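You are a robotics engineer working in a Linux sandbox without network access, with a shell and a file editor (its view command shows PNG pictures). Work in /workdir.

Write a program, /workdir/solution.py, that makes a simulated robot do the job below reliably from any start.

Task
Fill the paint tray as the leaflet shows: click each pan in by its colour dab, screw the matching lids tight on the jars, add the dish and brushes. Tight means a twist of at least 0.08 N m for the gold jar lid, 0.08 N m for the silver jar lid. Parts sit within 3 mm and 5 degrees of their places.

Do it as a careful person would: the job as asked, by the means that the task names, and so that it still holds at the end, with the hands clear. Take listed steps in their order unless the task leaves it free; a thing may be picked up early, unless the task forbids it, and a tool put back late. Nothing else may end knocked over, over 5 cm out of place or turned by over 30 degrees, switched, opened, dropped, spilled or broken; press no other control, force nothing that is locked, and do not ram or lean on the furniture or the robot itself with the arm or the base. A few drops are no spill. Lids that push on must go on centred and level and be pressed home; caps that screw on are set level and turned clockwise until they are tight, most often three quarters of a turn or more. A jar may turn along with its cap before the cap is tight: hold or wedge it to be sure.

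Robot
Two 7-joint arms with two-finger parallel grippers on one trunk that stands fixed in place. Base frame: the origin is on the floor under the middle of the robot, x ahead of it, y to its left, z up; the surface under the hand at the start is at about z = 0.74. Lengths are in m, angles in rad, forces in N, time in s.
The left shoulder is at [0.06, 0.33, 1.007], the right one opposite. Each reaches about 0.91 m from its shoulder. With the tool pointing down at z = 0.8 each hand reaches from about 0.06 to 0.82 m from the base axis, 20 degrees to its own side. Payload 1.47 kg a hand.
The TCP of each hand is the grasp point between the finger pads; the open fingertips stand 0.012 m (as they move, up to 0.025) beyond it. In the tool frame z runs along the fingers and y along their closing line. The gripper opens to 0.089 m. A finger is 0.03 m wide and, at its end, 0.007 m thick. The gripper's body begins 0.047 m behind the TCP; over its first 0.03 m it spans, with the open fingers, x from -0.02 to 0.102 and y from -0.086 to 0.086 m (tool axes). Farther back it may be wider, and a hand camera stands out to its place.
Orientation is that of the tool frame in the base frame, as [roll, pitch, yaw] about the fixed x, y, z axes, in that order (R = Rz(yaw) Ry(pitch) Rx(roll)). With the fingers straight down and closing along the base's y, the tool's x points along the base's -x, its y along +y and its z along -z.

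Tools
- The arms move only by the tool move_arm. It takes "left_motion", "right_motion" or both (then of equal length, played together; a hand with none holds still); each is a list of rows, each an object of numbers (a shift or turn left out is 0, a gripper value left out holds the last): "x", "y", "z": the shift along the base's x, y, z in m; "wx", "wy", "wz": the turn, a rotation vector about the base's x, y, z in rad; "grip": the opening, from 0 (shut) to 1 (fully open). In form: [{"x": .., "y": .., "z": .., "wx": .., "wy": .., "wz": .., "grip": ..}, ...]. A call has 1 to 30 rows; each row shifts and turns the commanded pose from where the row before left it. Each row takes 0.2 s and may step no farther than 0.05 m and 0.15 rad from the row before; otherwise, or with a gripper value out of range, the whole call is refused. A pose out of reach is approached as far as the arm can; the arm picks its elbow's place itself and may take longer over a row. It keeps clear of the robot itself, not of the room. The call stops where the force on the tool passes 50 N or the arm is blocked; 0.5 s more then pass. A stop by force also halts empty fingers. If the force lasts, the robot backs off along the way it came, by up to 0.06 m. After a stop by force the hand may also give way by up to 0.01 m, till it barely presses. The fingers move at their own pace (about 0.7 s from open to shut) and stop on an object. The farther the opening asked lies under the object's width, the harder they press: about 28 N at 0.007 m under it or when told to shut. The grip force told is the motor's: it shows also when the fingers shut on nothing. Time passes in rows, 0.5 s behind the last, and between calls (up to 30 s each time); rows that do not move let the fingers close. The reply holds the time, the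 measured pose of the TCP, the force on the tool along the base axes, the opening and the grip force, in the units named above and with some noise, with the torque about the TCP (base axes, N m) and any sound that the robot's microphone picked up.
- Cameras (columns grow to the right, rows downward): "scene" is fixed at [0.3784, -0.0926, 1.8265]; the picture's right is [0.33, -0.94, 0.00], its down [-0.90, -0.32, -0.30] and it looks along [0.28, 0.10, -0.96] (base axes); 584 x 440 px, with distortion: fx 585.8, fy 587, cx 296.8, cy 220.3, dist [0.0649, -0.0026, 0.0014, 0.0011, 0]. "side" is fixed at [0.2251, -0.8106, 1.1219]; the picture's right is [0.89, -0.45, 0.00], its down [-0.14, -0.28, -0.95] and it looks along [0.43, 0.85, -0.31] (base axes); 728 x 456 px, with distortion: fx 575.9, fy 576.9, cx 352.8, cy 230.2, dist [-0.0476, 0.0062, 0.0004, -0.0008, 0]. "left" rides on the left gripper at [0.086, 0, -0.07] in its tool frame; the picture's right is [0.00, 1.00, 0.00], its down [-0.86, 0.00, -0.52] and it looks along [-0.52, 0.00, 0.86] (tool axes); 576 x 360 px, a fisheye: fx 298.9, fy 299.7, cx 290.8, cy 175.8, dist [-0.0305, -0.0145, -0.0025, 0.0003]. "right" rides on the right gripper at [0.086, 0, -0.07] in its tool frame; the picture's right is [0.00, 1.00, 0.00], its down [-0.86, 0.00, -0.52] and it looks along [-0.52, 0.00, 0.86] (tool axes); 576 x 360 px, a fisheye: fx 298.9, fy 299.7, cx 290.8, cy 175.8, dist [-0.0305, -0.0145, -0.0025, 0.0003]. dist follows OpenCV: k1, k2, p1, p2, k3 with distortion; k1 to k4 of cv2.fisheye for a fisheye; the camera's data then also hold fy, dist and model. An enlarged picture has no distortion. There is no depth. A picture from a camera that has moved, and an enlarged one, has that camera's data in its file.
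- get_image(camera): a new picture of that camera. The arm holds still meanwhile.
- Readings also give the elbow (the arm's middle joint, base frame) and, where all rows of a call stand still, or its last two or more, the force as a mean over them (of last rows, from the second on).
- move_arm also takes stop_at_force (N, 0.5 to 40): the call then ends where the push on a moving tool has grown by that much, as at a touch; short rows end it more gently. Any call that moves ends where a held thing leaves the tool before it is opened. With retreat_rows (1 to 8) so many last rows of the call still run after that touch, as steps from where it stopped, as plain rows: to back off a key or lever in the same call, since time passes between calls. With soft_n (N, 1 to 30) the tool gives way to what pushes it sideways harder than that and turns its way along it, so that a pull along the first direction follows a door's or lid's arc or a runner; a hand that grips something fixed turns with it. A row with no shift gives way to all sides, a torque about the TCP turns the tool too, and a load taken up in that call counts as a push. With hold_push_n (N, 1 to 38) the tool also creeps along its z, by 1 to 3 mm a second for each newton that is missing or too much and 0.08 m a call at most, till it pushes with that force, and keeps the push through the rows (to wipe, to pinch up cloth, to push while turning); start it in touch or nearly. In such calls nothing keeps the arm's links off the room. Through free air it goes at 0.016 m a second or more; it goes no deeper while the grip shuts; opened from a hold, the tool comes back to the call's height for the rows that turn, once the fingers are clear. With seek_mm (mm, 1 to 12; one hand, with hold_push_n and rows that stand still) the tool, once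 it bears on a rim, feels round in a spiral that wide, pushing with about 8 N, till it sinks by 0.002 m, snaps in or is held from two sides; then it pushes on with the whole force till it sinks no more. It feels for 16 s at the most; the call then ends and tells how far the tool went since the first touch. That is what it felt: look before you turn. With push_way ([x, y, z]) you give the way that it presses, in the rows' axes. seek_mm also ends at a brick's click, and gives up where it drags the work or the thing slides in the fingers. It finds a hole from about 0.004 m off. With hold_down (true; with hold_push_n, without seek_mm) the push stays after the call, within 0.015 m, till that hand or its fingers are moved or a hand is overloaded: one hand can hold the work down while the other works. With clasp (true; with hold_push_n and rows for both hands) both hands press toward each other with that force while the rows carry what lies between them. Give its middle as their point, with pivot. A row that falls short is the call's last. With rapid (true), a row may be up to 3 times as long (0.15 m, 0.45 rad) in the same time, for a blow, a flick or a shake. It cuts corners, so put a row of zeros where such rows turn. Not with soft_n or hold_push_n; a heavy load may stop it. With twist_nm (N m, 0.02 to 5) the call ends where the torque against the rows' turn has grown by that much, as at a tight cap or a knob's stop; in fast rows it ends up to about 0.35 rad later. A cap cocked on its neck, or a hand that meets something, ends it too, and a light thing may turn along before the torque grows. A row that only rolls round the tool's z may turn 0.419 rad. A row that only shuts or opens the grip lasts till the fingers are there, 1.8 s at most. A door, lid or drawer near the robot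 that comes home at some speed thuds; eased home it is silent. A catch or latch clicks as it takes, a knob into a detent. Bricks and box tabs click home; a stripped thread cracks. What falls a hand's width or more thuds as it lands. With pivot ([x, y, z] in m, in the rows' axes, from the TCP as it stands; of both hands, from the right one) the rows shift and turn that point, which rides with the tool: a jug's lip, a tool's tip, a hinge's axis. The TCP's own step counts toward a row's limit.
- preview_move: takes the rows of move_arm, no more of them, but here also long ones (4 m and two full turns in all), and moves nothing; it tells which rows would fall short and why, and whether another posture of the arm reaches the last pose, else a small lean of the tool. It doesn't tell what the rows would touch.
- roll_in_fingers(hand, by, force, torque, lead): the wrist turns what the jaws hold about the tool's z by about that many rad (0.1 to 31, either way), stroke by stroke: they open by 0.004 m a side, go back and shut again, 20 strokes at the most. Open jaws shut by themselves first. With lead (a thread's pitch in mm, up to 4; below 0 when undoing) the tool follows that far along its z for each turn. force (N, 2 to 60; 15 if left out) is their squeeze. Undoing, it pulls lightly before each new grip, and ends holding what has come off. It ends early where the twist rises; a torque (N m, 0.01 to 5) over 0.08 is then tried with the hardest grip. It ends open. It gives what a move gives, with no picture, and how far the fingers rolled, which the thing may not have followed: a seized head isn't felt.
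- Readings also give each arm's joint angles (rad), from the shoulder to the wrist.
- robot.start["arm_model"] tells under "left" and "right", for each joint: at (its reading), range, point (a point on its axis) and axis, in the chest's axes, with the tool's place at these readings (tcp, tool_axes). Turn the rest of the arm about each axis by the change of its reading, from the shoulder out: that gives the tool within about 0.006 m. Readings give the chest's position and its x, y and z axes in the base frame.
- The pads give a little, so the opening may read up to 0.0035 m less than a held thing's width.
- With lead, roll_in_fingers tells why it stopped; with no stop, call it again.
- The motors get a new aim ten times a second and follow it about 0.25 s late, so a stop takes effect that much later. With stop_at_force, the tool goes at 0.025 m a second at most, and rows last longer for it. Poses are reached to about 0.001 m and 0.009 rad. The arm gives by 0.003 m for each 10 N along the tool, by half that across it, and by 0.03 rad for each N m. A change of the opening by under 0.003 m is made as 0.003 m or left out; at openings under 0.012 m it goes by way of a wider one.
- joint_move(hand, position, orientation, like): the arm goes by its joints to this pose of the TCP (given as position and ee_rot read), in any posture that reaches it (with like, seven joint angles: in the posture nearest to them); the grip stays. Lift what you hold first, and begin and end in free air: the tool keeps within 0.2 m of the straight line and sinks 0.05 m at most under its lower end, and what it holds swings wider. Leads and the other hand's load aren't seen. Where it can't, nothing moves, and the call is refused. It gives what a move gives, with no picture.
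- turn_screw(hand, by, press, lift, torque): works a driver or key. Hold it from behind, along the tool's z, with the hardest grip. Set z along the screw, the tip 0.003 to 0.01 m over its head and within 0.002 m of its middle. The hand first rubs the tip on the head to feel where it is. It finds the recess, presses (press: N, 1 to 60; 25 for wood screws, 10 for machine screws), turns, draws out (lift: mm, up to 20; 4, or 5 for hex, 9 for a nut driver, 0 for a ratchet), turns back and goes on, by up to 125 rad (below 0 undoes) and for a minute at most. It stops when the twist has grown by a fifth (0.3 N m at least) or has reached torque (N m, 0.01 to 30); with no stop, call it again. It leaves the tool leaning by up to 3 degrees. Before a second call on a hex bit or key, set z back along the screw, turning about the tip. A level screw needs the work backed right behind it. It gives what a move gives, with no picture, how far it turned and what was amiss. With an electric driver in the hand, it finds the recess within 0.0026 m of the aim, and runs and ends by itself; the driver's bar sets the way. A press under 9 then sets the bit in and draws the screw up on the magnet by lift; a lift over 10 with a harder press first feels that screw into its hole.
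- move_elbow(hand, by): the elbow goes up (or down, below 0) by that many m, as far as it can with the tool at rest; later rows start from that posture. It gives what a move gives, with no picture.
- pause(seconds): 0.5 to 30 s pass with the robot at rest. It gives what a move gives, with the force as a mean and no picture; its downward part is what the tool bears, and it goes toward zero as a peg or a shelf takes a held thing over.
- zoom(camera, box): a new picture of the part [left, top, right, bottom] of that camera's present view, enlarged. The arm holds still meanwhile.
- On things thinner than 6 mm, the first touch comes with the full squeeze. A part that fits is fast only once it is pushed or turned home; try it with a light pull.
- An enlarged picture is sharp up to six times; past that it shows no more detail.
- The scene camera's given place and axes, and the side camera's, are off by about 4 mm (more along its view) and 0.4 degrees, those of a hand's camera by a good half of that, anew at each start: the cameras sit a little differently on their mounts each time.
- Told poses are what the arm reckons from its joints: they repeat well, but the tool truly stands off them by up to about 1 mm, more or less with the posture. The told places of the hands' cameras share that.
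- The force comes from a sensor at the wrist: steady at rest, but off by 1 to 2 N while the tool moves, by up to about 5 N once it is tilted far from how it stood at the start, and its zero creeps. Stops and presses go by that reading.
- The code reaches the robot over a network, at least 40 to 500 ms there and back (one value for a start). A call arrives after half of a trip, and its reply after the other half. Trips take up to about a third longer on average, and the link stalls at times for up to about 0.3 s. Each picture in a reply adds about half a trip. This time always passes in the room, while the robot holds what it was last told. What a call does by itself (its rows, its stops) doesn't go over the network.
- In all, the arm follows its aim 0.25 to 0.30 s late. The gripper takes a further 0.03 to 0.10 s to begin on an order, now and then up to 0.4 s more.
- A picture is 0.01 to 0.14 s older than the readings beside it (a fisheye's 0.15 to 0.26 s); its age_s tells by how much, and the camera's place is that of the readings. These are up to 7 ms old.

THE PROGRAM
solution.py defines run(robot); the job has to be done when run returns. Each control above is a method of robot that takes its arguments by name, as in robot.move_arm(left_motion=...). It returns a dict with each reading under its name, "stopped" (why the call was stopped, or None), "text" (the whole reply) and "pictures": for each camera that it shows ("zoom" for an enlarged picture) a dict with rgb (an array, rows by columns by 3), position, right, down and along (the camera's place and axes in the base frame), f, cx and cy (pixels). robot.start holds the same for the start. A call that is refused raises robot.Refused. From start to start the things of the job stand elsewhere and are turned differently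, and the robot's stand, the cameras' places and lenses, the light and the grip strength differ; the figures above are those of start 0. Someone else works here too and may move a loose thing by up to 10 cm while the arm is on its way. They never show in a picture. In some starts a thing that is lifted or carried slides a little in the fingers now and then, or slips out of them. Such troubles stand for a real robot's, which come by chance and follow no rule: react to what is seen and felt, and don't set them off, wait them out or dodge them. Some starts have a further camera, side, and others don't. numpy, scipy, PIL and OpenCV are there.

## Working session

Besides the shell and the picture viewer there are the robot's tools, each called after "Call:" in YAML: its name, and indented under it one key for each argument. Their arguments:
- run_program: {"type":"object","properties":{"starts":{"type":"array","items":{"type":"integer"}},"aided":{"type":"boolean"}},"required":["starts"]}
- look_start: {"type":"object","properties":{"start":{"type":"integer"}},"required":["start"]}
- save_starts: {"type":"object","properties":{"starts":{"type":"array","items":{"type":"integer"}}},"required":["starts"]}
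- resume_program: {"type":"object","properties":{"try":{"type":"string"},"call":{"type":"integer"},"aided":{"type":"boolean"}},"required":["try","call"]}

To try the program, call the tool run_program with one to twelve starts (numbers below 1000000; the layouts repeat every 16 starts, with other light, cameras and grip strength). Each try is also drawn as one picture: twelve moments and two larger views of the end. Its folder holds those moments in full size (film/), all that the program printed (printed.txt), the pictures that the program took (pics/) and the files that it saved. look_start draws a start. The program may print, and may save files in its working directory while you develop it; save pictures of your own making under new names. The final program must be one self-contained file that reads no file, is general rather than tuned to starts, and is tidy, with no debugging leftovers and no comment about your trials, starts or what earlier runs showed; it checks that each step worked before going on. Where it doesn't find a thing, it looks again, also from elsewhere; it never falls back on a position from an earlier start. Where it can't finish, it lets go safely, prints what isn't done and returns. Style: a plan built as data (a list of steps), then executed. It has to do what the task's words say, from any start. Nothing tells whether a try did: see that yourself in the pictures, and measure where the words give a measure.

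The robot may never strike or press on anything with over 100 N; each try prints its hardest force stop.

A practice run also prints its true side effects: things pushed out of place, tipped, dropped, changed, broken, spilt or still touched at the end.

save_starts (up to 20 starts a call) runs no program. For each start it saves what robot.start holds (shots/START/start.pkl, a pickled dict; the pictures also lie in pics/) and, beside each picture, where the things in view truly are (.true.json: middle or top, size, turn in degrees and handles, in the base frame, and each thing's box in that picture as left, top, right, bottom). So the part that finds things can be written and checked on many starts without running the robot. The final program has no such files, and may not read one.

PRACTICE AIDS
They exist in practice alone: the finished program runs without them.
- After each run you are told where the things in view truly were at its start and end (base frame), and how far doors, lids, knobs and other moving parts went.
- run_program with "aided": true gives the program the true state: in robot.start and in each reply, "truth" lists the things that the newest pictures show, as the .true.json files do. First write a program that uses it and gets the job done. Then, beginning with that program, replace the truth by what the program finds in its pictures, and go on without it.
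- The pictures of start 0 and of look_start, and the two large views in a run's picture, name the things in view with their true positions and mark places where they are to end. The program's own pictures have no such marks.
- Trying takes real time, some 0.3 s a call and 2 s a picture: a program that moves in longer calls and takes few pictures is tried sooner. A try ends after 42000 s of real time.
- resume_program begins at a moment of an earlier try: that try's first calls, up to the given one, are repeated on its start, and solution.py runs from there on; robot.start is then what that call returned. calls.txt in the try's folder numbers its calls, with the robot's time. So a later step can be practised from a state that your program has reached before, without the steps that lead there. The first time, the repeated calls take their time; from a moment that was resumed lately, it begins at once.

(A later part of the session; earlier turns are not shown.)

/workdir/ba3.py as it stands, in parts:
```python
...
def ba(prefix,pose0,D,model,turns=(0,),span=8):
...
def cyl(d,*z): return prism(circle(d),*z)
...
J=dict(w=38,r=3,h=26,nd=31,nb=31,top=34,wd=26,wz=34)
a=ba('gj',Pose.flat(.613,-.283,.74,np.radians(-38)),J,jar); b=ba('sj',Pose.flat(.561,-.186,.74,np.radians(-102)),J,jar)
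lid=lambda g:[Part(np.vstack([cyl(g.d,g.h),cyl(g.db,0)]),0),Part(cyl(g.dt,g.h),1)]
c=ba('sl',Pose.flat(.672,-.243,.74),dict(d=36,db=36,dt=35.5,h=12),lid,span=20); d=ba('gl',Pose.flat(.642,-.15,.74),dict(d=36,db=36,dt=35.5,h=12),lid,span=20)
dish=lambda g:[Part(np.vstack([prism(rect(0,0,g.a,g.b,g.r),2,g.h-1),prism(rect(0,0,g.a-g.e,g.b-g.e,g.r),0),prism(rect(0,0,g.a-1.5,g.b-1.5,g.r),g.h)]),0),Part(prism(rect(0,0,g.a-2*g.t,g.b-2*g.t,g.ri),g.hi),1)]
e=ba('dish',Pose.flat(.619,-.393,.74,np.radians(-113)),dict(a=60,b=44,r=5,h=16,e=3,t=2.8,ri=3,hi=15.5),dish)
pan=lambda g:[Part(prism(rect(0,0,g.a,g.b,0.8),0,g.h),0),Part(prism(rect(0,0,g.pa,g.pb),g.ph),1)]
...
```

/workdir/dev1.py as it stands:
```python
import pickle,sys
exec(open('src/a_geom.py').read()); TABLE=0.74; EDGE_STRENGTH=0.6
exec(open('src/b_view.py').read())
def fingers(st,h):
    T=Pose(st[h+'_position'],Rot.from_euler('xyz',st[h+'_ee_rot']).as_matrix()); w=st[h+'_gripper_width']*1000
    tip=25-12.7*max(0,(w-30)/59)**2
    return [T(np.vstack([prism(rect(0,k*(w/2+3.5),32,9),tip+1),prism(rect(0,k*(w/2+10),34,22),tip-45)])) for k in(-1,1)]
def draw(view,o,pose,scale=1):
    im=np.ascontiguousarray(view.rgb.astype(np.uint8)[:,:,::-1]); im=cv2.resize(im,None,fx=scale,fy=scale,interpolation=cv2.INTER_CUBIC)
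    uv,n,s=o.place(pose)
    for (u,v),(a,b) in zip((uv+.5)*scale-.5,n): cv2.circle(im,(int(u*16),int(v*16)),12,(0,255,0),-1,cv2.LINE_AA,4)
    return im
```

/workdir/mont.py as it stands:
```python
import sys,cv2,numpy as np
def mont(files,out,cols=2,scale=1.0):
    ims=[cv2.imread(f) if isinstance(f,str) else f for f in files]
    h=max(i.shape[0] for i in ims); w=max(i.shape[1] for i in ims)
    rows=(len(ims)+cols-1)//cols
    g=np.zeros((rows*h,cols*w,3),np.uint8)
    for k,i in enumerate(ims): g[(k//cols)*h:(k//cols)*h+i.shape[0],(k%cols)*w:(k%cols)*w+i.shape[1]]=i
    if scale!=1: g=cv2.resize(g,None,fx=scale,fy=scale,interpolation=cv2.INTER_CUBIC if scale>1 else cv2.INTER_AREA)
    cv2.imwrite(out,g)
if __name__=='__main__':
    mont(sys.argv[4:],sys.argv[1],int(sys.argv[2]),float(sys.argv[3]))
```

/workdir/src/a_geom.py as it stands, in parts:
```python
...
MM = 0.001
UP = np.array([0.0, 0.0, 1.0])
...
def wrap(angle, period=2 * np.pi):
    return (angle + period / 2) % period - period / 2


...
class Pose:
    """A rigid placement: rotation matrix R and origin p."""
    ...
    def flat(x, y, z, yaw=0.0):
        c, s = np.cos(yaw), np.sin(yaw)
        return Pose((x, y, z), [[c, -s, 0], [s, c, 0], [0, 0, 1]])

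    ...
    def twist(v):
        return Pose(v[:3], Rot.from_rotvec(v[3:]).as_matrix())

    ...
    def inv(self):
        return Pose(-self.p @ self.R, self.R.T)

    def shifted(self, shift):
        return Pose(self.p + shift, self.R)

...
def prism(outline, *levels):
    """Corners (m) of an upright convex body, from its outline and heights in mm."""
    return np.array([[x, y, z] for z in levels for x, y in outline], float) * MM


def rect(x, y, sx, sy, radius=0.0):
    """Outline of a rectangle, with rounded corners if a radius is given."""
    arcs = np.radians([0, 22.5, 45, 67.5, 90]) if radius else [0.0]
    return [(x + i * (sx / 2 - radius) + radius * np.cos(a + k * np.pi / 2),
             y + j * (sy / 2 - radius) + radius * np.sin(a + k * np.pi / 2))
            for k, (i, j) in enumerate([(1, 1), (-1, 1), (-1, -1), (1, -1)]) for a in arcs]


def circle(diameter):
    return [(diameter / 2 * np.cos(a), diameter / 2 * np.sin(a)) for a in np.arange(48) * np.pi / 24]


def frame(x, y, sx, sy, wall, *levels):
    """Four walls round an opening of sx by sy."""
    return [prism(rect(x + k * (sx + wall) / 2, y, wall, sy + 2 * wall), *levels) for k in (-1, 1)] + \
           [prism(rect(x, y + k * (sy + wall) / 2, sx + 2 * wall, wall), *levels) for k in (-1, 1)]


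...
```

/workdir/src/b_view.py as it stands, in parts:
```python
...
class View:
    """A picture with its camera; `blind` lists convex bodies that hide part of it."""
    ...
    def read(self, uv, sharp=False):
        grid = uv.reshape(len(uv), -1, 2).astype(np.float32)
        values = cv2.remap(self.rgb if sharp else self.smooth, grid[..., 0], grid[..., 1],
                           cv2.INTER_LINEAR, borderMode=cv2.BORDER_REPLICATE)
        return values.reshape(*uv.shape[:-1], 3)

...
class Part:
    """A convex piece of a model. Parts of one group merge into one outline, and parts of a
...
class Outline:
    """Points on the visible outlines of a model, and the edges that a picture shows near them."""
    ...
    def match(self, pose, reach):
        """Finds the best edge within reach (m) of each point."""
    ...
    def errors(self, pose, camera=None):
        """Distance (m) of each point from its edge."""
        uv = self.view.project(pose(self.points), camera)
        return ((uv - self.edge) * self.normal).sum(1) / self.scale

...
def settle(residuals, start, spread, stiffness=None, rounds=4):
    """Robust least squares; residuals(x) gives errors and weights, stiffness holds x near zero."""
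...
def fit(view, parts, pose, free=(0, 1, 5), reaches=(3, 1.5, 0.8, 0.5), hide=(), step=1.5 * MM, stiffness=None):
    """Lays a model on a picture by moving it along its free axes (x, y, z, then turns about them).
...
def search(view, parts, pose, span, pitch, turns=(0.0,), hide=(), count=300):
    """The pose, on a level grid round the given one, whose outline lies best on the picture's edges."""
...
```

View /workdir/v/a.png

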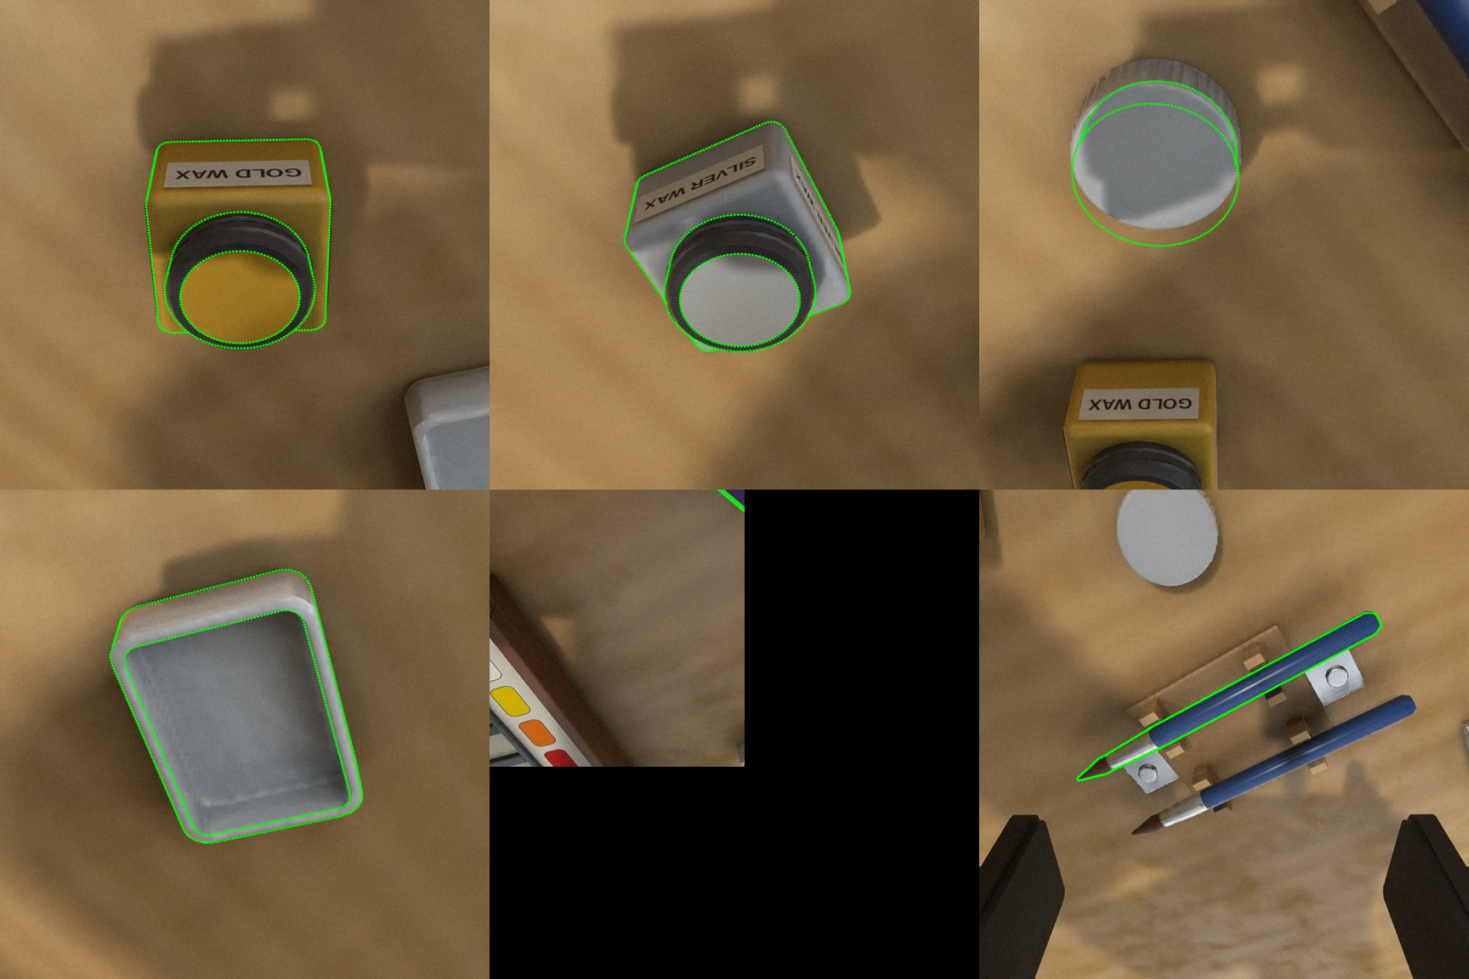

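```bash
cd /workdir; python3 - <<'EOF'
src=open('ba3.py').read()
src=src[:src.index("a=ba('gj'")]+'''
lid=lambda g:[Part(np.vstack([cyl(g.d,g.h),cyl(g.db,0)]),0),Part(cyl(g.dt,g.h),1)]
c=ba('sl',Pose.flat(.666,-.216,.74),dict(d=35,db=35,dt=35,h=12),lid,span=10); d=ba('gl',Pose.flat(.640,-.127,.74),dict(d=35,db=35,dt=35,h=12),lid,span=20)
'''
exec(src)
EOF
cat > src/c_models.py <<'EOF'
# ---------------------------------------------------------------- the things

def rod(*stations):
    """Corners of a round body along x, from (x, diameter) pairs in mm."""
    return np.array([[x, d / 2 * np.cos(a), d / 2 * np.sin(a)]
                     for x, d in stations for a in np.arange(16) * np.pi / 8]) * MM


# The tray's frame lies on its floor, in its middle, with x to the right and y up as in the leaflet.
FLOOR = 16 * MM
WELLS = [(-121.9 + 26 * k, y) for y in (48.0, -5.95) for k in range(6)]
DABS = [(x, 76.8 if y > 0 else -31.5) for x, y in WELLS]
SOCKETS = {"gold": (55.05, 48.0), "silver": (118.0, 48.0)}
DISH_FRAME = (98.0, -39.95)
CRADLES = [(-49.9, -50.0), (-49.9, -79.9)]
TRAY_OUTLINE = prism(rect(0, 0, 310, 200), 0)


def tray_parts():
    solid = frame(0, 0, 295.8, 186, 7.1, 0, 8) + frame(*DISH_FRAME, 61.55, 45.5, 2.85, 0, 3.8)
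    for x, y in WELLS:
        solid += [prism(rect(x + k * 13, y, 6.05, 36.4), 0, 2.25) for k in ((-1, 1) if x == WELLS[0][0] else (1,))]
    for x, y in (np.mean(WELLS[:6], 0), np.mean(WELLS[6:], 0)):
        solid += [prism(rect(x, y + k * 16.85, 162, 2.75), 0, 2.25) for k in (-1, 1)]
    for x, y in SOCKETS.values():
        solid += frame(x, y, 39.25, 39.25, 3.85, 0, 9.8)
    solid += [prism(rect(x, -65, 4.65, 53.4), 0, 13.4) for x in (-129.4, 29.6)]
    for x, y in [(x + k * 26, y) for x, y in CRADLES for k in (-1, 1)]:
        solid += [prism(rect(x, y, 7.8, 23.5), 0, 6.3)]
        solid += [prism(rect(x, y + k * 8.83, 7.8, 5.85), 0, 13.5) for k in (-1, 1)]
    return [Part(corners, 1, dark=True) for corners in solid] + \
           [Part(corners, 1, weight=0) for corners in frame(0, 0, 304, 194, 6, 0, 8)] + \
           [Part(prism(rect(x, y, 21.05, 11.7, 3.5), 0), 0, dark=True) for x, y in DABS]


TRAY = tray_parts()


class Kind:
    """A kind of loose part, with its origin in the middle of its underside."""

    def __init__(self, parts, size, turns, tips):
        self.parts = parts
        self.size = np.array(size) * MM
        self.turns = turns  # how many turns about its upright axis leave it looking the same
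        self.tips = tips * MM  # height of the fingertips above its underside when it is held
        self.corners = np.vstack([part.corners for part in parts])


PAN = Kind([Part(prism(rect(0, 0, 19, 29.8, 0.8), 0, 10.2)),
            Part(prism(rect(0, 0, 16.7, 27.6), 10.5), 1)], (19, 30, 11), 2, 4.2)
JAR = Kind([Part(np.vstack([prism(rect(0, 0, 37.6, 37.6, 3.2), 1.6, 23.3), prism(rect(0, 0, 34.4, 34.4, 2), 0, 24.9)])),
            Part(np.vstack([prism(circle(30.55), 32.3), prism(circle(29.6), 24.9)]), 1),
            Part(prism(circle(24.05), 34.2), 2)], (38, 38, 34), 4, 12.5)
LID = Kind([Part(prism(circle(36), 0, 12)), Part(prism(circle(35.5), 12), 1)], (36, 36, 12), 24, 3.0)
DISH = Kind([Part(np.vstack([prism(rect(0, 0, 59.9, 43.8, 5.7), 2, 15), prism(rect(0, 0, 56.9, 40.8, 5.7), 0),
                             prism(rect(0, 0, 58.4, 42.3, 5.7), 16)])),
             Part(prism(rect(0, 0, 54.4, 38.3, 3.6), 15.5), 1, weight=0.5)], (60, 44, 16), 2, 6.5)
BRUSH = Kind([Part(corners + 5 * MM * UP) for corners in (rod((-75, 5.8), (-72, 9.1), (30.3, 10.2)),
                                                          rod((30.3, 10), (54.8, 7.9)),
                                                          rod((54.8, 7.6), (59.8, 8.1), (74.8, 1.5)))],
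             (150, 10, 10), 1, 2.5)


EOF
cat > src/d_arm.py <<'EOF'
# ---------------------------------------------------------------- arms

class Trouble(Exception):
    """A step did not go as planned."""


FLIP = np.diag([1.0, -1.0, -1.0])
TIP = 24.8 * MM  # from the TCP to the fingertips, with the jaws half open or less
JAWS = 88.8 * MM
REACH = 0.638  # from shoulder to wrist, a little short of the stretched arm
WRIST_BACK, WRIST_ASIDE = 0.247, 0.076
ROLL_LIMIT = 2.8
VIEW_BOX = [165, 55, 415, 305]


def tool_pose(tips, yaw, lean=(0, 0, 0)):
    """The TCP pose with the fingertips at a point, the camera toward yaw, leant by a rotation vector."""
    R = Rot.from_rotvec(lean).as_matrix() @ Pose.flat(0, 0, 0, yaw).R @ FLIP
    return Pose(np.asarray(tips) - TIP * R[:, 2], R)


def yaw_and_lean(R):
    axis = np.cross(-UP, R[:, 2])
    lean = axis / (np.linalg.norm(axis) + 1e-12) * np.arctan2(np.linalg.norm(axis), -R[2, 2])
    return Pose(R=Rot.from_rotvec(-lean).as_matrix() @ R).yaw, lean


def finger_bodies(width):
    """The two fingers in the tool's frame."""
    inner = width / MM / 2
    tip = TIP / MM - 12.5 * max(0.0, (inner - 15) / 29.4) ** 2
    return [np.vstack([prism(rect(0, k * (inner + 3.5), 30, 7), tip), prism(rect(0, k * (inner + 9), 32, 18), tip - 42)])
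            for k in (-1, 1)]


class Arm:
    """One arm: keeps the commanded pose, moves along straight lines, and takes pictures."""

    def __init__(self, link, side):
        self.link, self.side = link, side
        start = link.robot.start
        model = start["arm_model"][side]
        self.shoulder = np.array(start["chest position"]) + model["point"][0]
        self.roll_sign = np.sign(model["axis"][6][2])
        self.mount = Pose()
        self.calibrated = False
        self.opening = JAWS
        self.resume()

    def reading(self, name):
        return self.link.reply[f"{self.side}_{name}"]

    @property
    def pose(self):
        return Pose(self.reading("position"), Rot.from_euler("xyz", self.reading("ee_rot")).as_matrix())

    @property
    def tips(self):
        return self.pose(TIP * UP)

    @property
    def width(self):
        return self.reading("gripper_width")

    def bearing(self, point):
        return np.arctan2(*(point - self.shoulder)[1::-1])

    def roll_at(self, pose):
        """The hand's turn from the posture in which its camera faces away from the shoulder."""
        return wrap(yaw_and_lean(pose.R)[0] - self.bearing(pose.p))

    def stretch(self, pose):
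        """The distance from shoulder to wrist that a pose needs."""
        span = pose(-WRIST_BACK * UP) - self.shoulder
        along = span @ pose.R[:, 2]
        return np.hypot(along, np.sqrt(span @ span - along ** 2) - WRIST_ASIDE)

    def reaches(self, pose, spare=0.0):
        near = np.hypot(*(pose(-WRIST_BACK * UP) - self.shoulder)[:2])
        return self.stretch(pose) < REACH - spare and near > 0.2 and abs(self.roll_at(pose)) < ROLL_LIMIT

    def resume(self):
        """Takes the measured pose for the commanded one."""
        self.aim = self.pose
        joint = self.roll_sign * self.reading("joint angles")[6]
        self.roll = joint + wrap(self.roll_at(self.aim) - joint)

    def rows_to(self, goal, speed):
        start, first = self.aim, self.roll
        last = self.roll_at(goal)
        if abs(last) > ROLL_LIMIT:
            last = first + wrap(last - first)
        lean0, lean1 = yaw_and_lean(start.R)[1], yaw_and_lean(goal.R)[1]
        count = int(max(np.linalg.norm(goal.p - start.p) / (0.2 * speed), abs(last - first) / 0.14)) + 1
        while True:
            rows, before = [], start
            for t in np.arange(1, count + 1) / count:
                p = start.p + (goal.p - start.p) * t
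                R = tool_pose(p, self.bearing(p) + first + (last - first) * t, lean0 + (lean1 - lean0) * t).R
                rows.append(np.r_[p - before.p, Rot.from_matrix(R @ before.R.T).as_rotvec()])
                before = Pose(p, R)
            if np.linalg.norm(np.array(rows)[:, 3:], axis=1).max() < 0.148:
                break
            count += 1
        self.aim, self.roll = goal, last
        return [dict(zip(("x", "y", "z", "wx", "wy", "wz"), map(float, row))) for row in rows]

    def send(self, rows, **options):
        """Plays rows; returns why they were stopped, if they were."""
        for k in range(0, len(rows), 30):
            stopped = self.link.call("move_arm", **{f"{self.side}_motion": rows[k:k + 30]}, **options)["stopped"]
            if stopped:
                return stopped
        return None

    def move(self, *goals, opening=None, speed=0.2):
        """Goes through poses in free air."""
        rows = [row for goal in goals for row in self.rows_to(goal, speed)]
        if opening is not None:
            self.opening = rows[0]["grip"] = opening
            rows[0]["grip"] = min(1.0, opening / JAWS)
        stopped = self.send(rows + [{"x": 0.0}])
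        miss = self.pose.p - self.aim.p
        turn = Rot.from_matrix(self.pose.R @ self.aim.R.T).as_rotvec()
        if stopped or np.linalg.norm(miss) > 4 * MM or np.linalg.norm(turn) > 0.04:
            self.resume()
            raise Trouble(f"the {self.side} hand did not arrive ({stopped or 'it fell short'})")
        self.aim = Pose(self.aim.p + 0.25 * miss, Rot.from_rotvec(0.25 * turn).as_matrix() @ self.aim.R)

    def feel(self, goal, force, speed=0.02):
        """Goes toward a pose until the tool pushes with a force; tells whether it did."""
        way = goal.p - self.aim.p
        stopped = self.send(self.rows_to(goal, speed), stop_at_force=force)
        if stopped:
            way /= np.linalg.norm(way)
            self.aim = self.aim.shifted(way * (way @ (self.pose.p - self.aim.p)))
        return bool(stopped)

    def jaws(self, opening):
        self.opening = opening
        self.send([{"grip": float(np.clip(opening / JAWS, 0, 1))}])
        return self.width

    def look(self, box=VIEW_BOX):
        picture = self.link.picture(self.side, box)
        fingers = [self.pose(body) for body in finger_bodies(self.width)]
        return View(picture, self.mount, fingers)


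class Link:
    """The robot, with its latest readings."""

    def __init__(self, robot):
        self.robot, self.reply = robot, robot.start

    def call(self, name, **arguments):
        try:
            self.reply = getattr(self.robot, name)(**arguments)
        except self.robot.Refused as refusal:
            raise Trouble(f"{name} was refused: {refusal}") from None
        return self.reply

    def picture(self, camera, box=None):
        if box is None:
            return self.robot.get_image(camera=camera)["pictures"][camera]
        return self.robot.zoom(camera=camera, box=box)["pictures"]["zoom"]


EOF
cat > src/devlog.py <<'EOF'
import pickle, time
_LOG = open('log.txt', 'w'); _PICS = []
def log(*a): print(*a, file=_LOG, flush=True)
_call = Link.call; _picture = Link.picture; _N = [0]
def _c(self, name, **k):
    _N[0] += 1
    try: r = _call(self, name, **k)
    except Trouble as e: log('REFUSED', e); raise
    h = 'left' if 'left_motion' in k or k.get('hand') == 'left' else 'right'
    extra = [l for l in r['text'].split('\n') if not l.startswith(('left_', 'right_', 'clock', 'chest', 'left joints', 'right joints'))]
    log('  c%d %.1f %s %s n=%d %s' % (_N[0], r['clock'], name[:4], h[0], len(k.get(h + '_motion', [])), {a: b for a, b in k.items() if 'motion' not in a and a != 'hand'} or ''),
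        r[h + '_position'], r[h + '_ee_rot'], 'F', r[h + '_ft_force'], 'Tz', r[h + '_torque'][2], 'w', r[h + '_gripper_width'], r[h + '_grip_force'], 'j7', r[h + '_joint angles'][6], 'el', r[h + '_elbow'][2], *extra)
    return r
def _p(self, camera, box=None):
    _N[0] += 1
    p = _picture(self, camera, box); log('  c%d pic %s' % (_N[0], camera))
    q = dict(p); q['cam'] = camera; q['state'] = {k: v for k, v in self.reply.items() if k not in ('pictures', 'text', 'arm_model')}
    q['rgb'] = cv2.imencode('.jpg', np.ascontiguousarray(p['rgb']), [1, 97])[1]; q['n'] = _N[0]
    with open('pics.pkl', 'ab') as f: pickle.dump(q, f)
    return p
Link.call = _c; Link.picture = _p
EOF
cat > src/exp1.py <<'EOF'
def run(robot):
    link = Link(robot); L, R = Arm(link, 'left'), Arm(link, 'right')
    R.move(tool_pose([0.22, -0.52, 1.05], 0.5))
    tray = Pose.flat(0.5942, 0.0635, 0.756, -0.245)
    views = []
    for (a, b, z, roll) in [(-0.06, 0.03, 0.815, 2.2), (-0.02, 0.03, 0.85, 0.7), (-0.06, 0.0, 0.815, -0.8), (0.0, 0.02, 0.83, -2.3)]:
        p = tray([a, b, 0]); p[2] = z
        L.move(tool_pose(p, L.bearing(p) + roll)); v = L.look()
        g, sc = search(v, TRAY, tray, 10 * MM, MM); g, sup = fit(v, TRAY, g, free=(0, 1, 2, 5)); g, sup = fit(v, TRAY, g, free=range(6), reaches=(.8, .5))
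        o = Outline(v, TRAY, g); o.match(g, 0.4 * MM); views.append(o); log(g.p, sc, sup)
    def res(x):
        return np.concatenate([o.errors(tray * Pose.flat(x[6], x[7], 0, x[8]), o.view.told * Pose.twist(x[:6])) for o in views]), np.concatenate([o.strength for o in views])
    x = np.zeros(9)
    for sp in (10, 2, 0.4): x = settle(res, x, sp * MM)
    log(x, np.median(np.abs(res(x)[0]))); L.mount = Pose.twist(x[:6]); tray = tray * Pose.flat(x[6], x[7], 0, x[8])
    pans = [(0.681, 0.463, 61), (0.606, 0.416, 44), (0.652, 0.339, 5), (0.645, 0.233, 12), (0.487, 0.299, -77), (0.699, 0.293, 175), (0.576, 0.324, 56), (0.724, 0.231, 59), (0.545, 0.384, -144)]
    offs = [(0, 0), (0.7, 0), (0, 0.7), (1.2, 0), (0, -1.2), (-1.8, 0), (1.2, 1.2), (0, 2), (0, 0)]
    for k, ((px, py, pa), off) in enumerate(zip(pans, offs)):
        pan = Pose.flat(px, py, TABLE, np.radians(pa))
        yaw = min((pan.yaw, pan.yaw + np.pi), key=lambda y: abs(wrap(y - L.bearing(pan.p) - 1.2)))
        L.move(L.aim.shifted([0, 0, 0.83 - L.aim.p[2]]), tool_pose(pan.p + 0.06 * UP, yaw), tool_pose(pan.p + 0.03 * UP, yaw), opening=0.042)
        v = L.look(); g, sc = search(v, PAN.parts, pan, 8 * MM, MM); pan, sup = fit(v, PAN.parts, g, step=0.7 * MM); log('pan', k, pan.p, sc, sup)
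        if sup < 0.5: continue
        yaw += wrap(pan.yaw - yaw, np.pi)
        L.move(tool_pose(pan.p + 0.016 * UP, yaw)); L.feel(tool_pose(pan.p + PAN.tips * UP, yaw), 4); L.jaws(0)
        held = L.pose.inv() * pan
        well = tray * Pose.flat(*np.array(WELLS[k]) * MM, 0)
        yaw = well.yaw + np.pi
        L.move(L.aim.shifted([0, 0, 0.81 - L.aim.p[2]]), tool_pose(well.p + 0.03 * UP, yaw), tool_pose(well.p + 0.018 * UP, yaw))
        v = L.look()
        g, sup = fit(v, PAN.parts, L.pose * held, free=(0, 1, 2, 4), reaches=(1.5, .8, .5), step=0.5 * MM); h2 = L.pose.inv() * g
        d = held.inv() * h2; log('held', np.round(d.p / MM, 2), np.round(Rot.from_matrix(d.R).as_rotvec(), 3), sup)
        hide = [g(PAN.corners)] + [(tray * Pose.flat(*np.array(WELLS[i]) * MM, 0))(PAN.corners) for i in range(k)]
        t2, sc = search(v, TRAY, tray, 5 * MM, MM, hide=hide); t2, sup = fit(v, TRAY, t2, free=(0, 1, 2, 5), hide=hide); log('tray', np.round((tray.inv() * t2).p / MM, 2), sc, sup)
        well = t2 * Pose.flat(*(np.array(WELLS[k]) + off) * MM, 0); tray = Pose.flat(*t2.p[:2], 0.756, t2.yaw)
        yaw = well.yaw + np.pi; c = tool_pose([0, 0, 0], yaw); goal = c.shifted(well.p - (c * h2).p)
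        L.move(goal.shifted(0.007 * UP))
        def rep(tag): log(tag, 'pan in well', np.round((t2 * Pose.flat(*np.array(WELLS[k]) * MM, 0)).inv()((L.pose * h2).p) / MM, 2))
        rep('over')
        L.feel(goal.shifted(-0.003 * UP), 3, 0.01); rep('touch')
        for f in (8, 16, 25):
            L.send([{'x': 0.0}] * 5, hold_push_n=f); rep('push %d' % f)
        L.resume(); L.jaws(0.038); L.move(L.aim.shifted(0.03 * UP)); L.look()
EOF
cat > build.sh <<'EOF'
#!/bin/bash
# usage: build.sh extra files...
cd /workdir; { cat src/a_geom.py | sed 's/^MM = 0.001/MM = 0.001\nTABLE = 0.74\nEDGE_STRENGTH = 0.6/'; cat src/b_view.py src/c_models.py src/d_arm.py "$@"; } > solution.py
EOF
chmod +x build.sh; ./build.sh src/devlog.py src/exp1.py
```

```text
sl [ 0.6728 -0.2185] 1.8 med 0.122 [0.75, 0.93, 0.91, 0.71] {'d': 35.78, 'db': 35.75, 'dt': 35.75, 'h': 12.5}
gl [ 0.638 -0.126] -1.5 med 0.116 [0.87, 0.9, 0.86, 0.73] {'d': 35.64, 'db': 35.93, 'dt': 35.61, 'h': 12.64}
```

Call:
run_program:
  starts: [0]

```text
start 0: the program crashed; ended at 48 s after 23 calls; force stops 0; side effects: none; picture: runs/008_start0/film.png
truly, at the start (base frame, m): paint tray middle [0.594, 0.064, 0.755], turned -14.0 degrees; gold wax jar middle [0.613, -0.283, 0.757], turned -38.0 degrees; silver wax jar middle [0.561, -0.186, 0.757], turned -102.0 degrees; mixing dish middle [0.619, -0.393, 0.748], turned -113.0 degrees; blue paintbrush middle [0.739, -0.24, 0.756], turned -90.0 degrees; blue paintbrush middle [0.781, -0.24, 0.756], turned -90.0 degrees; white paint pan middle [0.681, 0.463, 0.746], turned 61.0 degrees; yellow paint pan middle [0.606, 0.416, 0.746], turned 44.0 degrees; orange paint pan middle [0.652, 0.339, 0.746], turned 5.0 degrees; red paint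 pan middle [0.645, 0.233, 0.746], turned 12.0 degrees; pink paint pan middle [0.841, 0.321, 0.746], turned 113.0 degrees; purple paint pan middle [0.487, 0.299, 0.746], turned -77.0 degrees; blue paint pan middle [0.699, 0.293, 0.746], turned 175.0 degrees; teal paint pan middle [0.576, 0.324, 0.746], turned 56.0 degrees; green paint pan middle [0.724, 0.231, 0.746], turned 59.0 degrees; brown paint pan middle [0.545, 0.384, 0.746], turned -144.0 degrees
truly, at the end (base frame, m): paint tray middle [0.593, 0.065, 0.755], turned -14.0 degrees; gold wax jar middle [0.613, -0.283, 0.757], turned -38.0 degrees; silver wax jar middle [0.561, -0.186, 0.757], turned -102.0 degrees; mixing dish middle [0.619, -0.393, 0.748], turned -113.0 degrees; blue paintbrush middle [0.739, -0.24, 0.756], turned -90.0 degrees; blue paintbrush middle [0.781, -0.24, 0.756], turned -90.0 degrees; white paint pan middle [0.487, 0.141, 0.763], turned 166.0 degrees; yellow paint pan middle [0.606, 0.416, 0.746], turned 44.0 degrees; orange paint pan middle [0.652, 0.339, 0.746], turned 5.0 degrees; red paint pan middle [0.645, 0.233, 0.746], turned 12.0 degrees; pink paint pan middle [0.841, 0.321, 0.746], turned 113.0 degrees; purple paint pan middle [0.487, 0.299, 0.746], turned -77.0 degrees; blue paint pan middle [0.699, 0.293, 0.746], turned 175.0 degrees; teal paint pan middle [0.576, 0.324, 0.746], turned 56.0 degrees; green paint pan middle [0.724, 0.231, 0.746], turned 59.0 degrees; brown paint pan middle [0.545, 0.384, 0.746], turned -144.0 degrees
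Traceback (most recent call last):
  File "solution.py", line 600, in run
    L.resume(); L.jaws(0.038); L.move(L.aim.shifted(0.03 * UP)); L.look()
                               ~~~~~~^^^^^^^^^^^^^^^^^^^^^^^^^^
  File "solution.py", line 495, in move
    raise Trouble(f"the {self.side} hand did not arrive ({stopped or 'it fell short'})")
<run_path>.Trouble: the left hand did not arrive (it fell short)
```

```bash
cd /workdir; cut -c1-330 runs/008_start0/log.txt | grep -v pic; cat > pk.py <<'EOF'
import pickle,cv2,numpy as np,glob
def pics(run):
    out={}
    f=open(glob.glob(f'/workdir/runs/{run}*/pics.pkl')[0],'rb')
    while True:
        try: q=pickle.load(f)
        except EOFError: break
        q['rgb']=cv2.imdecode(q['rgb'],1); out[q['n']]=q
    return out
if __name__=='__main__':
    import sys; from mont import mont
    p=pics(sys.argv[1]); ns=[int(a) for a in sys.argv[4:]] or list(p)
    ims=[]
    for n in ns:
        im=np.ascontiguousarray(p[n]['rgb'][:,:,::-1]); cv2.putText(im,str(n),(5,25),0,0.9,(0,255,255),2); ims.append(im)
    mont(ims,'v/a.png',int(sys.argv[2]),float(sys.argv[3]))
EOF
python3 pk.py 008 3 0.7
```

```text
  c1 5.7 move r n=25  [0.2194, -0.5212, 1.0734] [-3.14, 0.003, 0.499] F [0.0, 0.0, 0.3] Tz 0.0 w 0.0888 0.1 j7 -1.117 el 1.2421
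  c2 8.8 move l n=12  [0.5428, 0.1066, 0.8396] [3.138, -0.004, 1.77] F [-0.4, 0.0, -0.5] Tz -0.01 w 0.0888 0.0 j7 2.635 el 1.2298
[0.59470135 0.06387427 0.75392034] 0.6883399096547178 0.8876355748373101
  c4 12.6 move l n=12  [0.5813, 0.0971, 0.8753] [-3.142, 0.0, 0.278] F [0.1, -0.1, 0.2] Tz 0.0 w 0.0888 0.1 j7 1.21 el 1.187
[0.59339355 0.06344828 0.75476781] 0.8124893173980817 0.9134396355353075
  c6 16.3 move l n=12  [0.5354, 0.0774, 0.8398] [-3.141, -0.002, -1.288] F [0.0, -0.1, 0.1] Tz 0.0 w 0.0888 0.0 j7 -0.143 el 1.1512
[0.59326921 0.06581571 0.75378999] 0.7942667108996321 0.9500680889695869
  c8 20.0 move l n=12  [0.5984, 0.0833, 0.8554] [-3.138, 0.0, -2.73] F [0.2, 0.3, -0.6] Tz 0.0 w 0.0888 0.1 j7 -1.677 el 1.1081
[0.59613713 0.06604136 0.75418616] 0.7908606373452115 0.9493927125506073
[ 0.00023344  0.00101669 -0.0023852   0.00554682 -0.00576791 -0.00220756
 -0.0002471   0.00144175  0.00212898] 0.00016296569207402406
  c10 27.2 move l n=29  [0.6812, 0.4626, 0.7954] [3.141, 0.002, 1.065] F [-0.1, 0.1, 0.1] Tz 0.0 w 0.0424 0.0 j7 1.314 el 1.1279
pan 0 [0.68044601 0.46308608 0.74      ] 0.7057842356595042 0.7448979591836735
  c12 28.6 move l n=2  [0.6804, 0.4623, 0.7814] [3.141, 0.002, 1.065] F [-0.4, 0.1, -0.2] Tz 0.0 w 0.0424 0.1 j7 1.318 el 1.1231
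  c13 29.9 move l n=3 {'stop_at_force': 4} [0.6802, 0.463, 0.7693] [3.141, 0.002, 1.056] F [0.2, -0.1, 0.3] Tz 0.01 w 0.0424 0.0 j7 1.312 el 1.1189
  c14 31.0 move l n=1  [0.6802, 0.463, 0.7695] [3.141, 0.002, 1.056] F [0.1, -0.1, 0.5] Tz 0.0 w 0.03 28.2 j7 1.312 el 1.1189
  c15 36.1 move l n=22  [0.4878, 0.141, 0.7982] [3.14, 0.0, 2.897] F [-0.1, 0.0, -0.4] Tz 0.0 w 0.03 27.2 j7 3.019 el 1.267
held [-2.73  0.45 -3.05] [ 0.     0.048 -0.   ] 0.6842105263157895
tray [ 0.57 -0.5  -0.47] 0.6057120490243005 0.7376093294460642
  c17 37.7 move l n=2  [0.4854, 0.1412, 0.7951] [3.14, 0.0, 2.895] F [0.0, 0.1, -0.1] Tz 0.0 w 0.03 27.8 j7 3.016 el 1.266
over pan in well [-0.26  0.04  7.02]
  c18 39.7 move l n=6 {'stop_at_force': 3} [0.486, 0.1405, 0.7882] [3.14, 0.002, 2.895] F [0.6, -0.5, -0.3] Tz 0.0 w 0.03 27.9 j7 3.002 el 1.2631 stopped in row 6 (left hand): the force on the tool changed by as much as was asked; the commanded pose now lies on the row's line, as far along as the tool got
touch pan in well [ 0.56 -0.49  0.12]
  c19 41.5 move l n=5 {'hold_push_n': 8} [0.487, 0.1405, 0.7866] [3.141, 0.004, 2.897] F [-0.6, -0.4, 6.0] Tz 0.0 w 0.03 27.5 j7 2.997 el 1.2621
push 8 pan in well [ 1.6  -0.28 -1.47]
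  c20 43.2 move l n=5 {'hold_push_n': 16} [0.4871, 0.1405, 0.7864] [-3.14, 0.002, 2.899] F [-4.8, 0.9, 15.8] Tz 0.07 w 0.03 27.5 j7 2.997 el 1.262
push 16 pan in well [ 1.63 -0.32 -1.67]
  c21 44.9 move l n=5 {'hold_push_n': 25} [0.4872, 0.1405, 0.7863] [-3.14, 0.0, 2.899] F [-7.8, 2.0, 22.9] Tz 0.04 w 0.03 28.0 j7 2.995 el 1.262
push 25 pan in well [ 1.66 -0.3  -1.78]
  c22 46.4 move l n=1  [0.487, 0.1407, 0.7855] [-3.14, 0.0, 2.901] F [-0.4, 0.1, 0.2] Tz 0.0 w 0.038 0.1 j7 2.995 el 1.262
  c23 47.5 move l n=2  [0.4858, 0.1413, 0.8058] [-3.14, 0.0, 2.899] F [0.0, 0.1, 0.0] Tz 0.0 w 0.038 0.1 j7 3.039 el 1.2701
```

View /workdir/v/a.png

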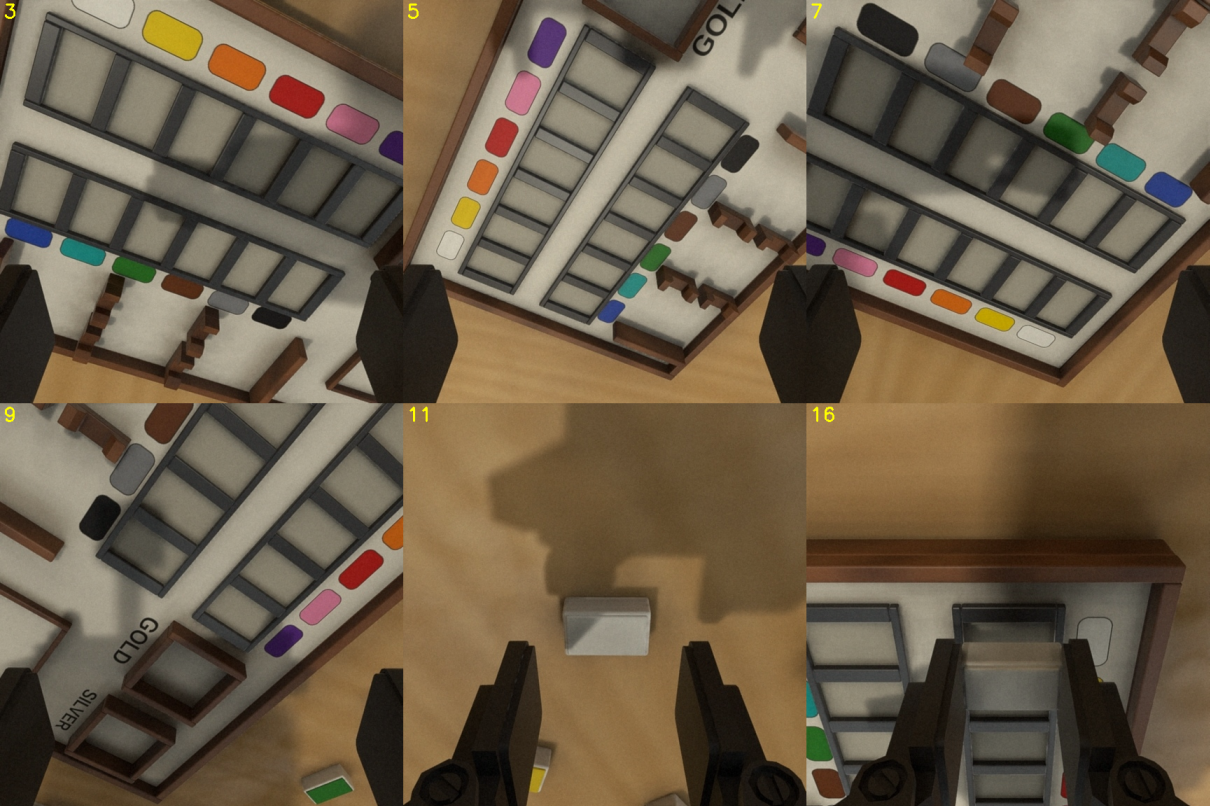

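```bash
cd /workdir; python3 - <<'EOF'
s=open('src/exp1.py').read()
s=s.replace("yaw = well.yaw + np.pi\n","yaw = well.yaw\n").replace("yaw = well.yaw + np.pi;","yaw = well.yaw;")
s=s.replace("free=(0, 1, 2, 4), reaches=(1.5, .8, .5), step=0.5 * MM); h2 = L.pose.inv() * g","free=(1, 2, 4), reaches=(1.5, .8, .5), step=0.5 * MM); h2 = L.pose.inv() * g")
s=s.replace("        hide = [g(PAN","        h2 = held.shifted([0, -held.p[1], 0]); L.look([240, 190, 340, 290])\n        hide = [g(PAN")
s=s.replace("L.resume(); L.jaws(0.038); L.move(L.aim.shifted(0.03 * UP)); L.look()","L.link.call('pause', seconds=0.5, **{}); L.jaws(0.038); L.resume(); L.move(L.aim.shifted(0.03 * UP)); L.look()")
open('src/exp1.py','w').write(s)
s=open('src/c_models.py').read()
s=s.replace("LID = Kind([Part(prism(circle(36), 0, 12)), Part(prism(circle(35.5), 12), 1)], (36, 36, 12), 24, 3.0)","LID = Kind([Part(prism(circle(35.8), 0, 12.55)), Part(prism(circle(35.7), 12.55), 1)], (36, 36, 12.6), 24, 3.0)")
open('src/c_models.py','w').write(s)
EOF
./build.sh src/devlog.py src/exp1.py
```

```text
(no output)
```

Call:
run_program:
  starts: [0]

```text
start 0: the program crashed; ended at 48 s after 25 calls; force stops 0; side effects: none; picture: runs/009_start0/film.png
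truly, at the start (base frame, m): paint tray middle [0.594, 0.064, 0.755], turned -14.0 degrees; gold wax jar middle [0.613, -0.283, 0.757], turned -38.0 degrees; silver wax jar middle [0.561, -0.186, 0.757], turned -102.0 degrees; mixing dish middle [0.619, -0.393, 0.748], turned -113.0 degrees; blue paintbrush middle [0.739, -0.24, 0.756], turned -90.0 degrees; blue paintbrush middle [0.781, -0.24, 0.756], turned -90.0 degrees; white paint pan middle [0.681, 0.463, 0.746], turned 61.0 degrees; yellow paint pan middle [0.606, 0.416, 0.746], turned 44.0 degrees; orange paint pan middle [0.652, 0.339, 0.746], turned 5.0 degrees; red paint pan middle [0.645, 0.233, 0.746], turned 12.0 degrees; pink paint pan middle [0.841, 0.321, 0.746], turned 113.0 degrees; purple paint pan middle [0.487, 0.299, 0.746], turned -77.0 degrees; blue paint pan middle [0.699, 0.293, 0.746], turned 175.0 degrees; teal paint pan middle [0.576, 0.324, 0.746], turned 56.0 degrees; green paint pan middle [0.724, 0.231, 0.746], turned 59.0 degrees; brown paint pan middle [0.545, 0.384, 0.746], turned -144.0 degrees
truly, at the end (base frame, m): paint tray middle [0.594, 0.064, 0.755], turned -14.0 degrees; gold wax jar middle [0.613, -0.283, 0.757], turned -38.0 degrees; silver wax jar middle [0.561, -0.186, 0.757], turned -102.0 degrees; mixing dish middle [0.619, -0.393, 0.748], turned -113.0 degrees; blue paintbrush middle [0.739, -0.24, 0.756], turned -90.0 degrees; blue paintbrush middle [0.781, -0.24, 0.756], turned -90.0 degrees; white paint pan middle [0.488, 0.14, 0.763], turned -14.0 degrees; yellow paint pan middle [0.606, 0.416, 0.746], turned 44.0 degrees; orange paint pan middle [0.652, 0.339, 0.746], turned 5.0 degrees; red paint pan middle [0.645, 0.233, 0.746], turned 12.0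 degrees; pink paint pan middle [0.841, 0.321, 0.746], turned 113.0 degrees; purple paint pan middle [0.487, 0.299, 0.746], turned -77.0 degrees; blue paint pan middle [0.699, 0.293, 0.746], turned 175.0 degrees; teal paint pan middle [0.576, 0.324, 0.746], turned 56.0 degrees; green paint pan middle [0.724, 0.231, 0.746], turned 59.0 degrees; brown paint pan middle [0.545, 0.384, 0.746], turned -144.0 degrees
Traceback (most recent call last):
  File "solution.py", line 601, in run
    L.link.call('pause', seconds=0.5, **{}); L.jaws(0.038); L.resume(); L.move(L.aim.shifted(0.03 * UP)); L.look()
                                                                        ~~~~~~^^^^^^^^^^^^^^^^^^^^^^^^^^
  File "solution.py", line 495, in move
    raise Trouble(f"the {self.side} hand did not arrive ({stopped or 'it fell short'})")
<run_path>.Trouble: the left hand did not arrive (it fell short)
```

```bash
cd /workdir; cut -c1-230 runs/009_start0/log.txt | grep -v pic | tail -19; python3 pk.py 009 2 1 16 17
```

```text
  c12 28.4 move l n=2  [0.6798, 0.4628, 0.7812] [-3.142, 0.005, 1.072] F [-0.2, 0.0, -0.1] Tz 0.0 w 0.0424 0.0 j7 1.321 el 1.1228
  c13 29.8 move l n=3 {'stop_at_force': 4} [0.68, 0.4627, 0.769] [-3.141, 0.005, 1.07] F [0.0, 0.2, -0.3] Tz 0.0 w 0.0424 0.1 j7 1.325 el 1.1189
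  c14 31.1 move l n=1  [0.6801, 0.4629, 0.7693] [-3.142, 0.005, 1.072] F [0.1, 0.2, 0.0] Tz 0.0 w 0.03 27.5 j7 1.325 el 1.1189
  c15 34.6 move l n=14  [0.4868, 0.1397, 0.7992] [3.14, 0.003, -0.241] F [0.1, 0.1, -0.1] Tz 0.0 w 0.03 27.7 j7 0.89 el 1.1801
held [-0.   -0.46  1.46] [-0.     0.079 -0.   ] 0.6759259259259259
tray [0.03 0.68 0.57] 0.8339829672400026 0.9334239130434783
  c18 36.5 move l n=2  [0.4866, 0.1411, 0.7932] [-3.138, -0.002, -0.239] F [0.1, 0.1, -0.2] Tz 0.0 w 0.03 28.2 j7 0.901 el 1.1789
over pan in well [-0.31 -0.29  7.34]
  c19 38.5 move l n=6 {'stop_at_force': 3} [0.487, 0.1407, 0.7867] [-3.138, -0.002, -0.239] F [0.3, 0.4, 0.8] Tz 0.0 w 0.03 27.9 j7 0.906 el 1.177 stopped in row 6 (left hand): the force on the tool changed by as much as was asked
touch pan in well [ 0.18 -0.59  0.84]
  c20 40.2 move l n=5 {'hold_push_n': 8} [0.4873, 0.14, 0.7867] [-3.138, -0.005, -0.239] F [0.6, 0.3, 6.0] Tz 0.0 w 0.03 27.7 j7 0.909 el 1.1779
push 8 pan in well [ 0.72 -1.19  0.84]
  c21 41.9 move l n=5 {'hold_push_n': 16} [0.4874, 0.1398, 0.7865] [-3.136, -0.004, -0.243] F [-3.8, 3.1, 15.7] Tz -0.03 w 0.03 27.7 j7 0.904 el 1.1779
push 16 pan in well [ 0.84 -1.31  0.64]
  c22 43.6 move l n=5 {'hold_push_n': 25} [0.4874, 0.1397, 0.7863] [-3.135, -0.004, -0.244] F [-6.9, 6.1, 24.8] Tz -0.08 w 0.03 27.7 j7 0.904 el 1.178
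push 25 pan in well [ 0.86 -1.38  0.44]
  c23 44.8 paus r n=0 {'seconds': 0.5} [0.2187, -0.521, 1.0743] [3.141, -0.002, 0.505] F [-0.2, -0.2, 0.2] Tz 0.0 w 0.0888 0.0 j7 -1.124 el 1.2411
  c24 46.7 move l n=1  [0.4874, 0.1399, 0.7867] [-3.135, -0.004, -0.244] F [-0.2, 0.3, 0.1] Tz 0.0 w 0.038 0.1 j7 0.902 el 1.1789
  c25 47.8 move l n=2  [0.4869, 0.141, 0.8056] [-3.14, 0.0, -0.244] F [0.2, 0.1, 0.2] Tz 0.0 w 0.038 0.0 j7 0.874 el 1.187
```

View /workdir/v/a.png

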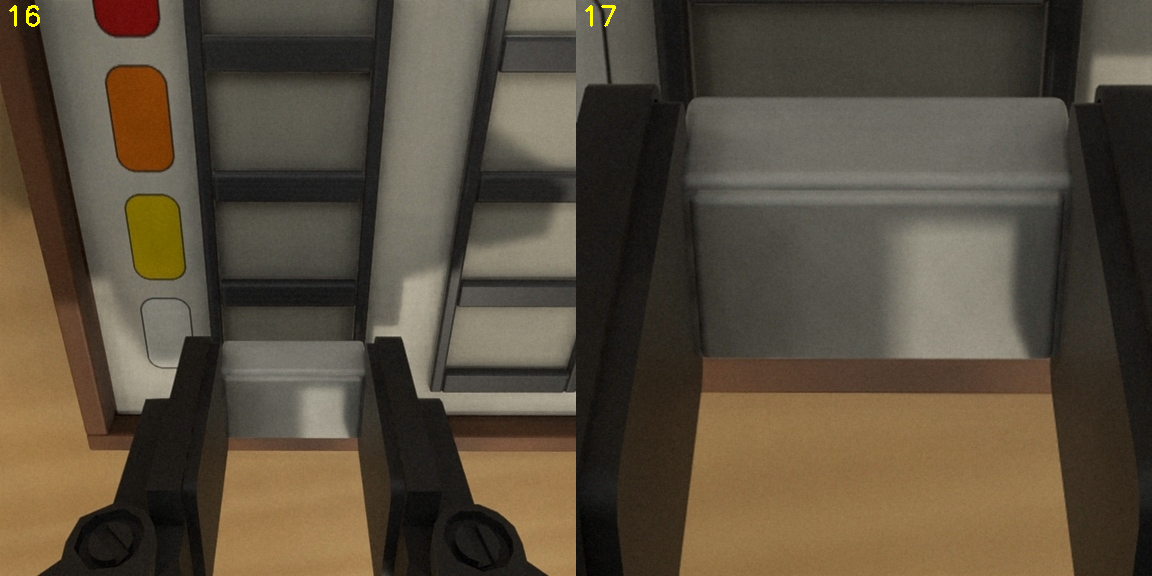

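```bash
cd /workdir; python3 - <<'EOF'
s=open('src/exp1.py').read()
i=s.index("        for f in (8, 16, 25)")
s=s[:i]+'''        for f in (10, 20, 30, 39):
            L.feel(L.aim.shifted(-0.02 * UP), f, 0.01); rep('push %d' % f)
            if 'click' in link.reply['text']: break
        L.feel(L.aim.shifted(0.004 * UP), 2, 0.005); rep('pull')
        L.feel(L.aim.shifted(-0.006 * UP), 3, 0.005); rep('back')
        L.jaws(0.038)
        try: L.move(L.aim.shifted(0.03 * UP))
        except Trouble as e: log(e)
        L.look()
'''
s=s.replace("; L.look([240, 190, 340, 290])","")
open('src/exp1.py','w').write(s)
s=open('src/devlog.py').read()
s=s.replace("*extra)","*[e.replace('the force on the tool changed by as much as was asked','FORCE').replace(\"; the commanded pose now lies on the row's line, as far along as the tool got\",'').replace('stopped in row','stop') for e in extra])")
open('src/devlog.py','w').write(s)
EOF
python3 - <<'EOF'
src=open('/workdir/ba3.py').read()
src=src[:src.index("a=ba('gj'")]+'''
pan=lambda g:[Part(prism(rect(0,0,g.a,g.b,0.8),0,g.h),0),Part(prism(rect(0,0,g.pa,g.pb,0.5),g.pl,g.ph),1)]
f=ba('pan',Pose.flat(.487,.299,.74,np.radians(-77)),dict(a=19,b=30,h=10,pa=16.6,pb=27.6,pl=10,ph=11.3),pan)
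'''
exec(src)
EOF
./build.sh src/devlog.py src/exp1.py
```

```text
pan [0.487  0.2988] -77.2 med 0.083 [0.84, 0.99, 0.81, 0.91] {'a': 19.01, 'b': 29.64, 'h': 8.91, 'pa': 16.58, 'pb': 27.42, 'pl': 10.16, 'ph': 10.64}
```

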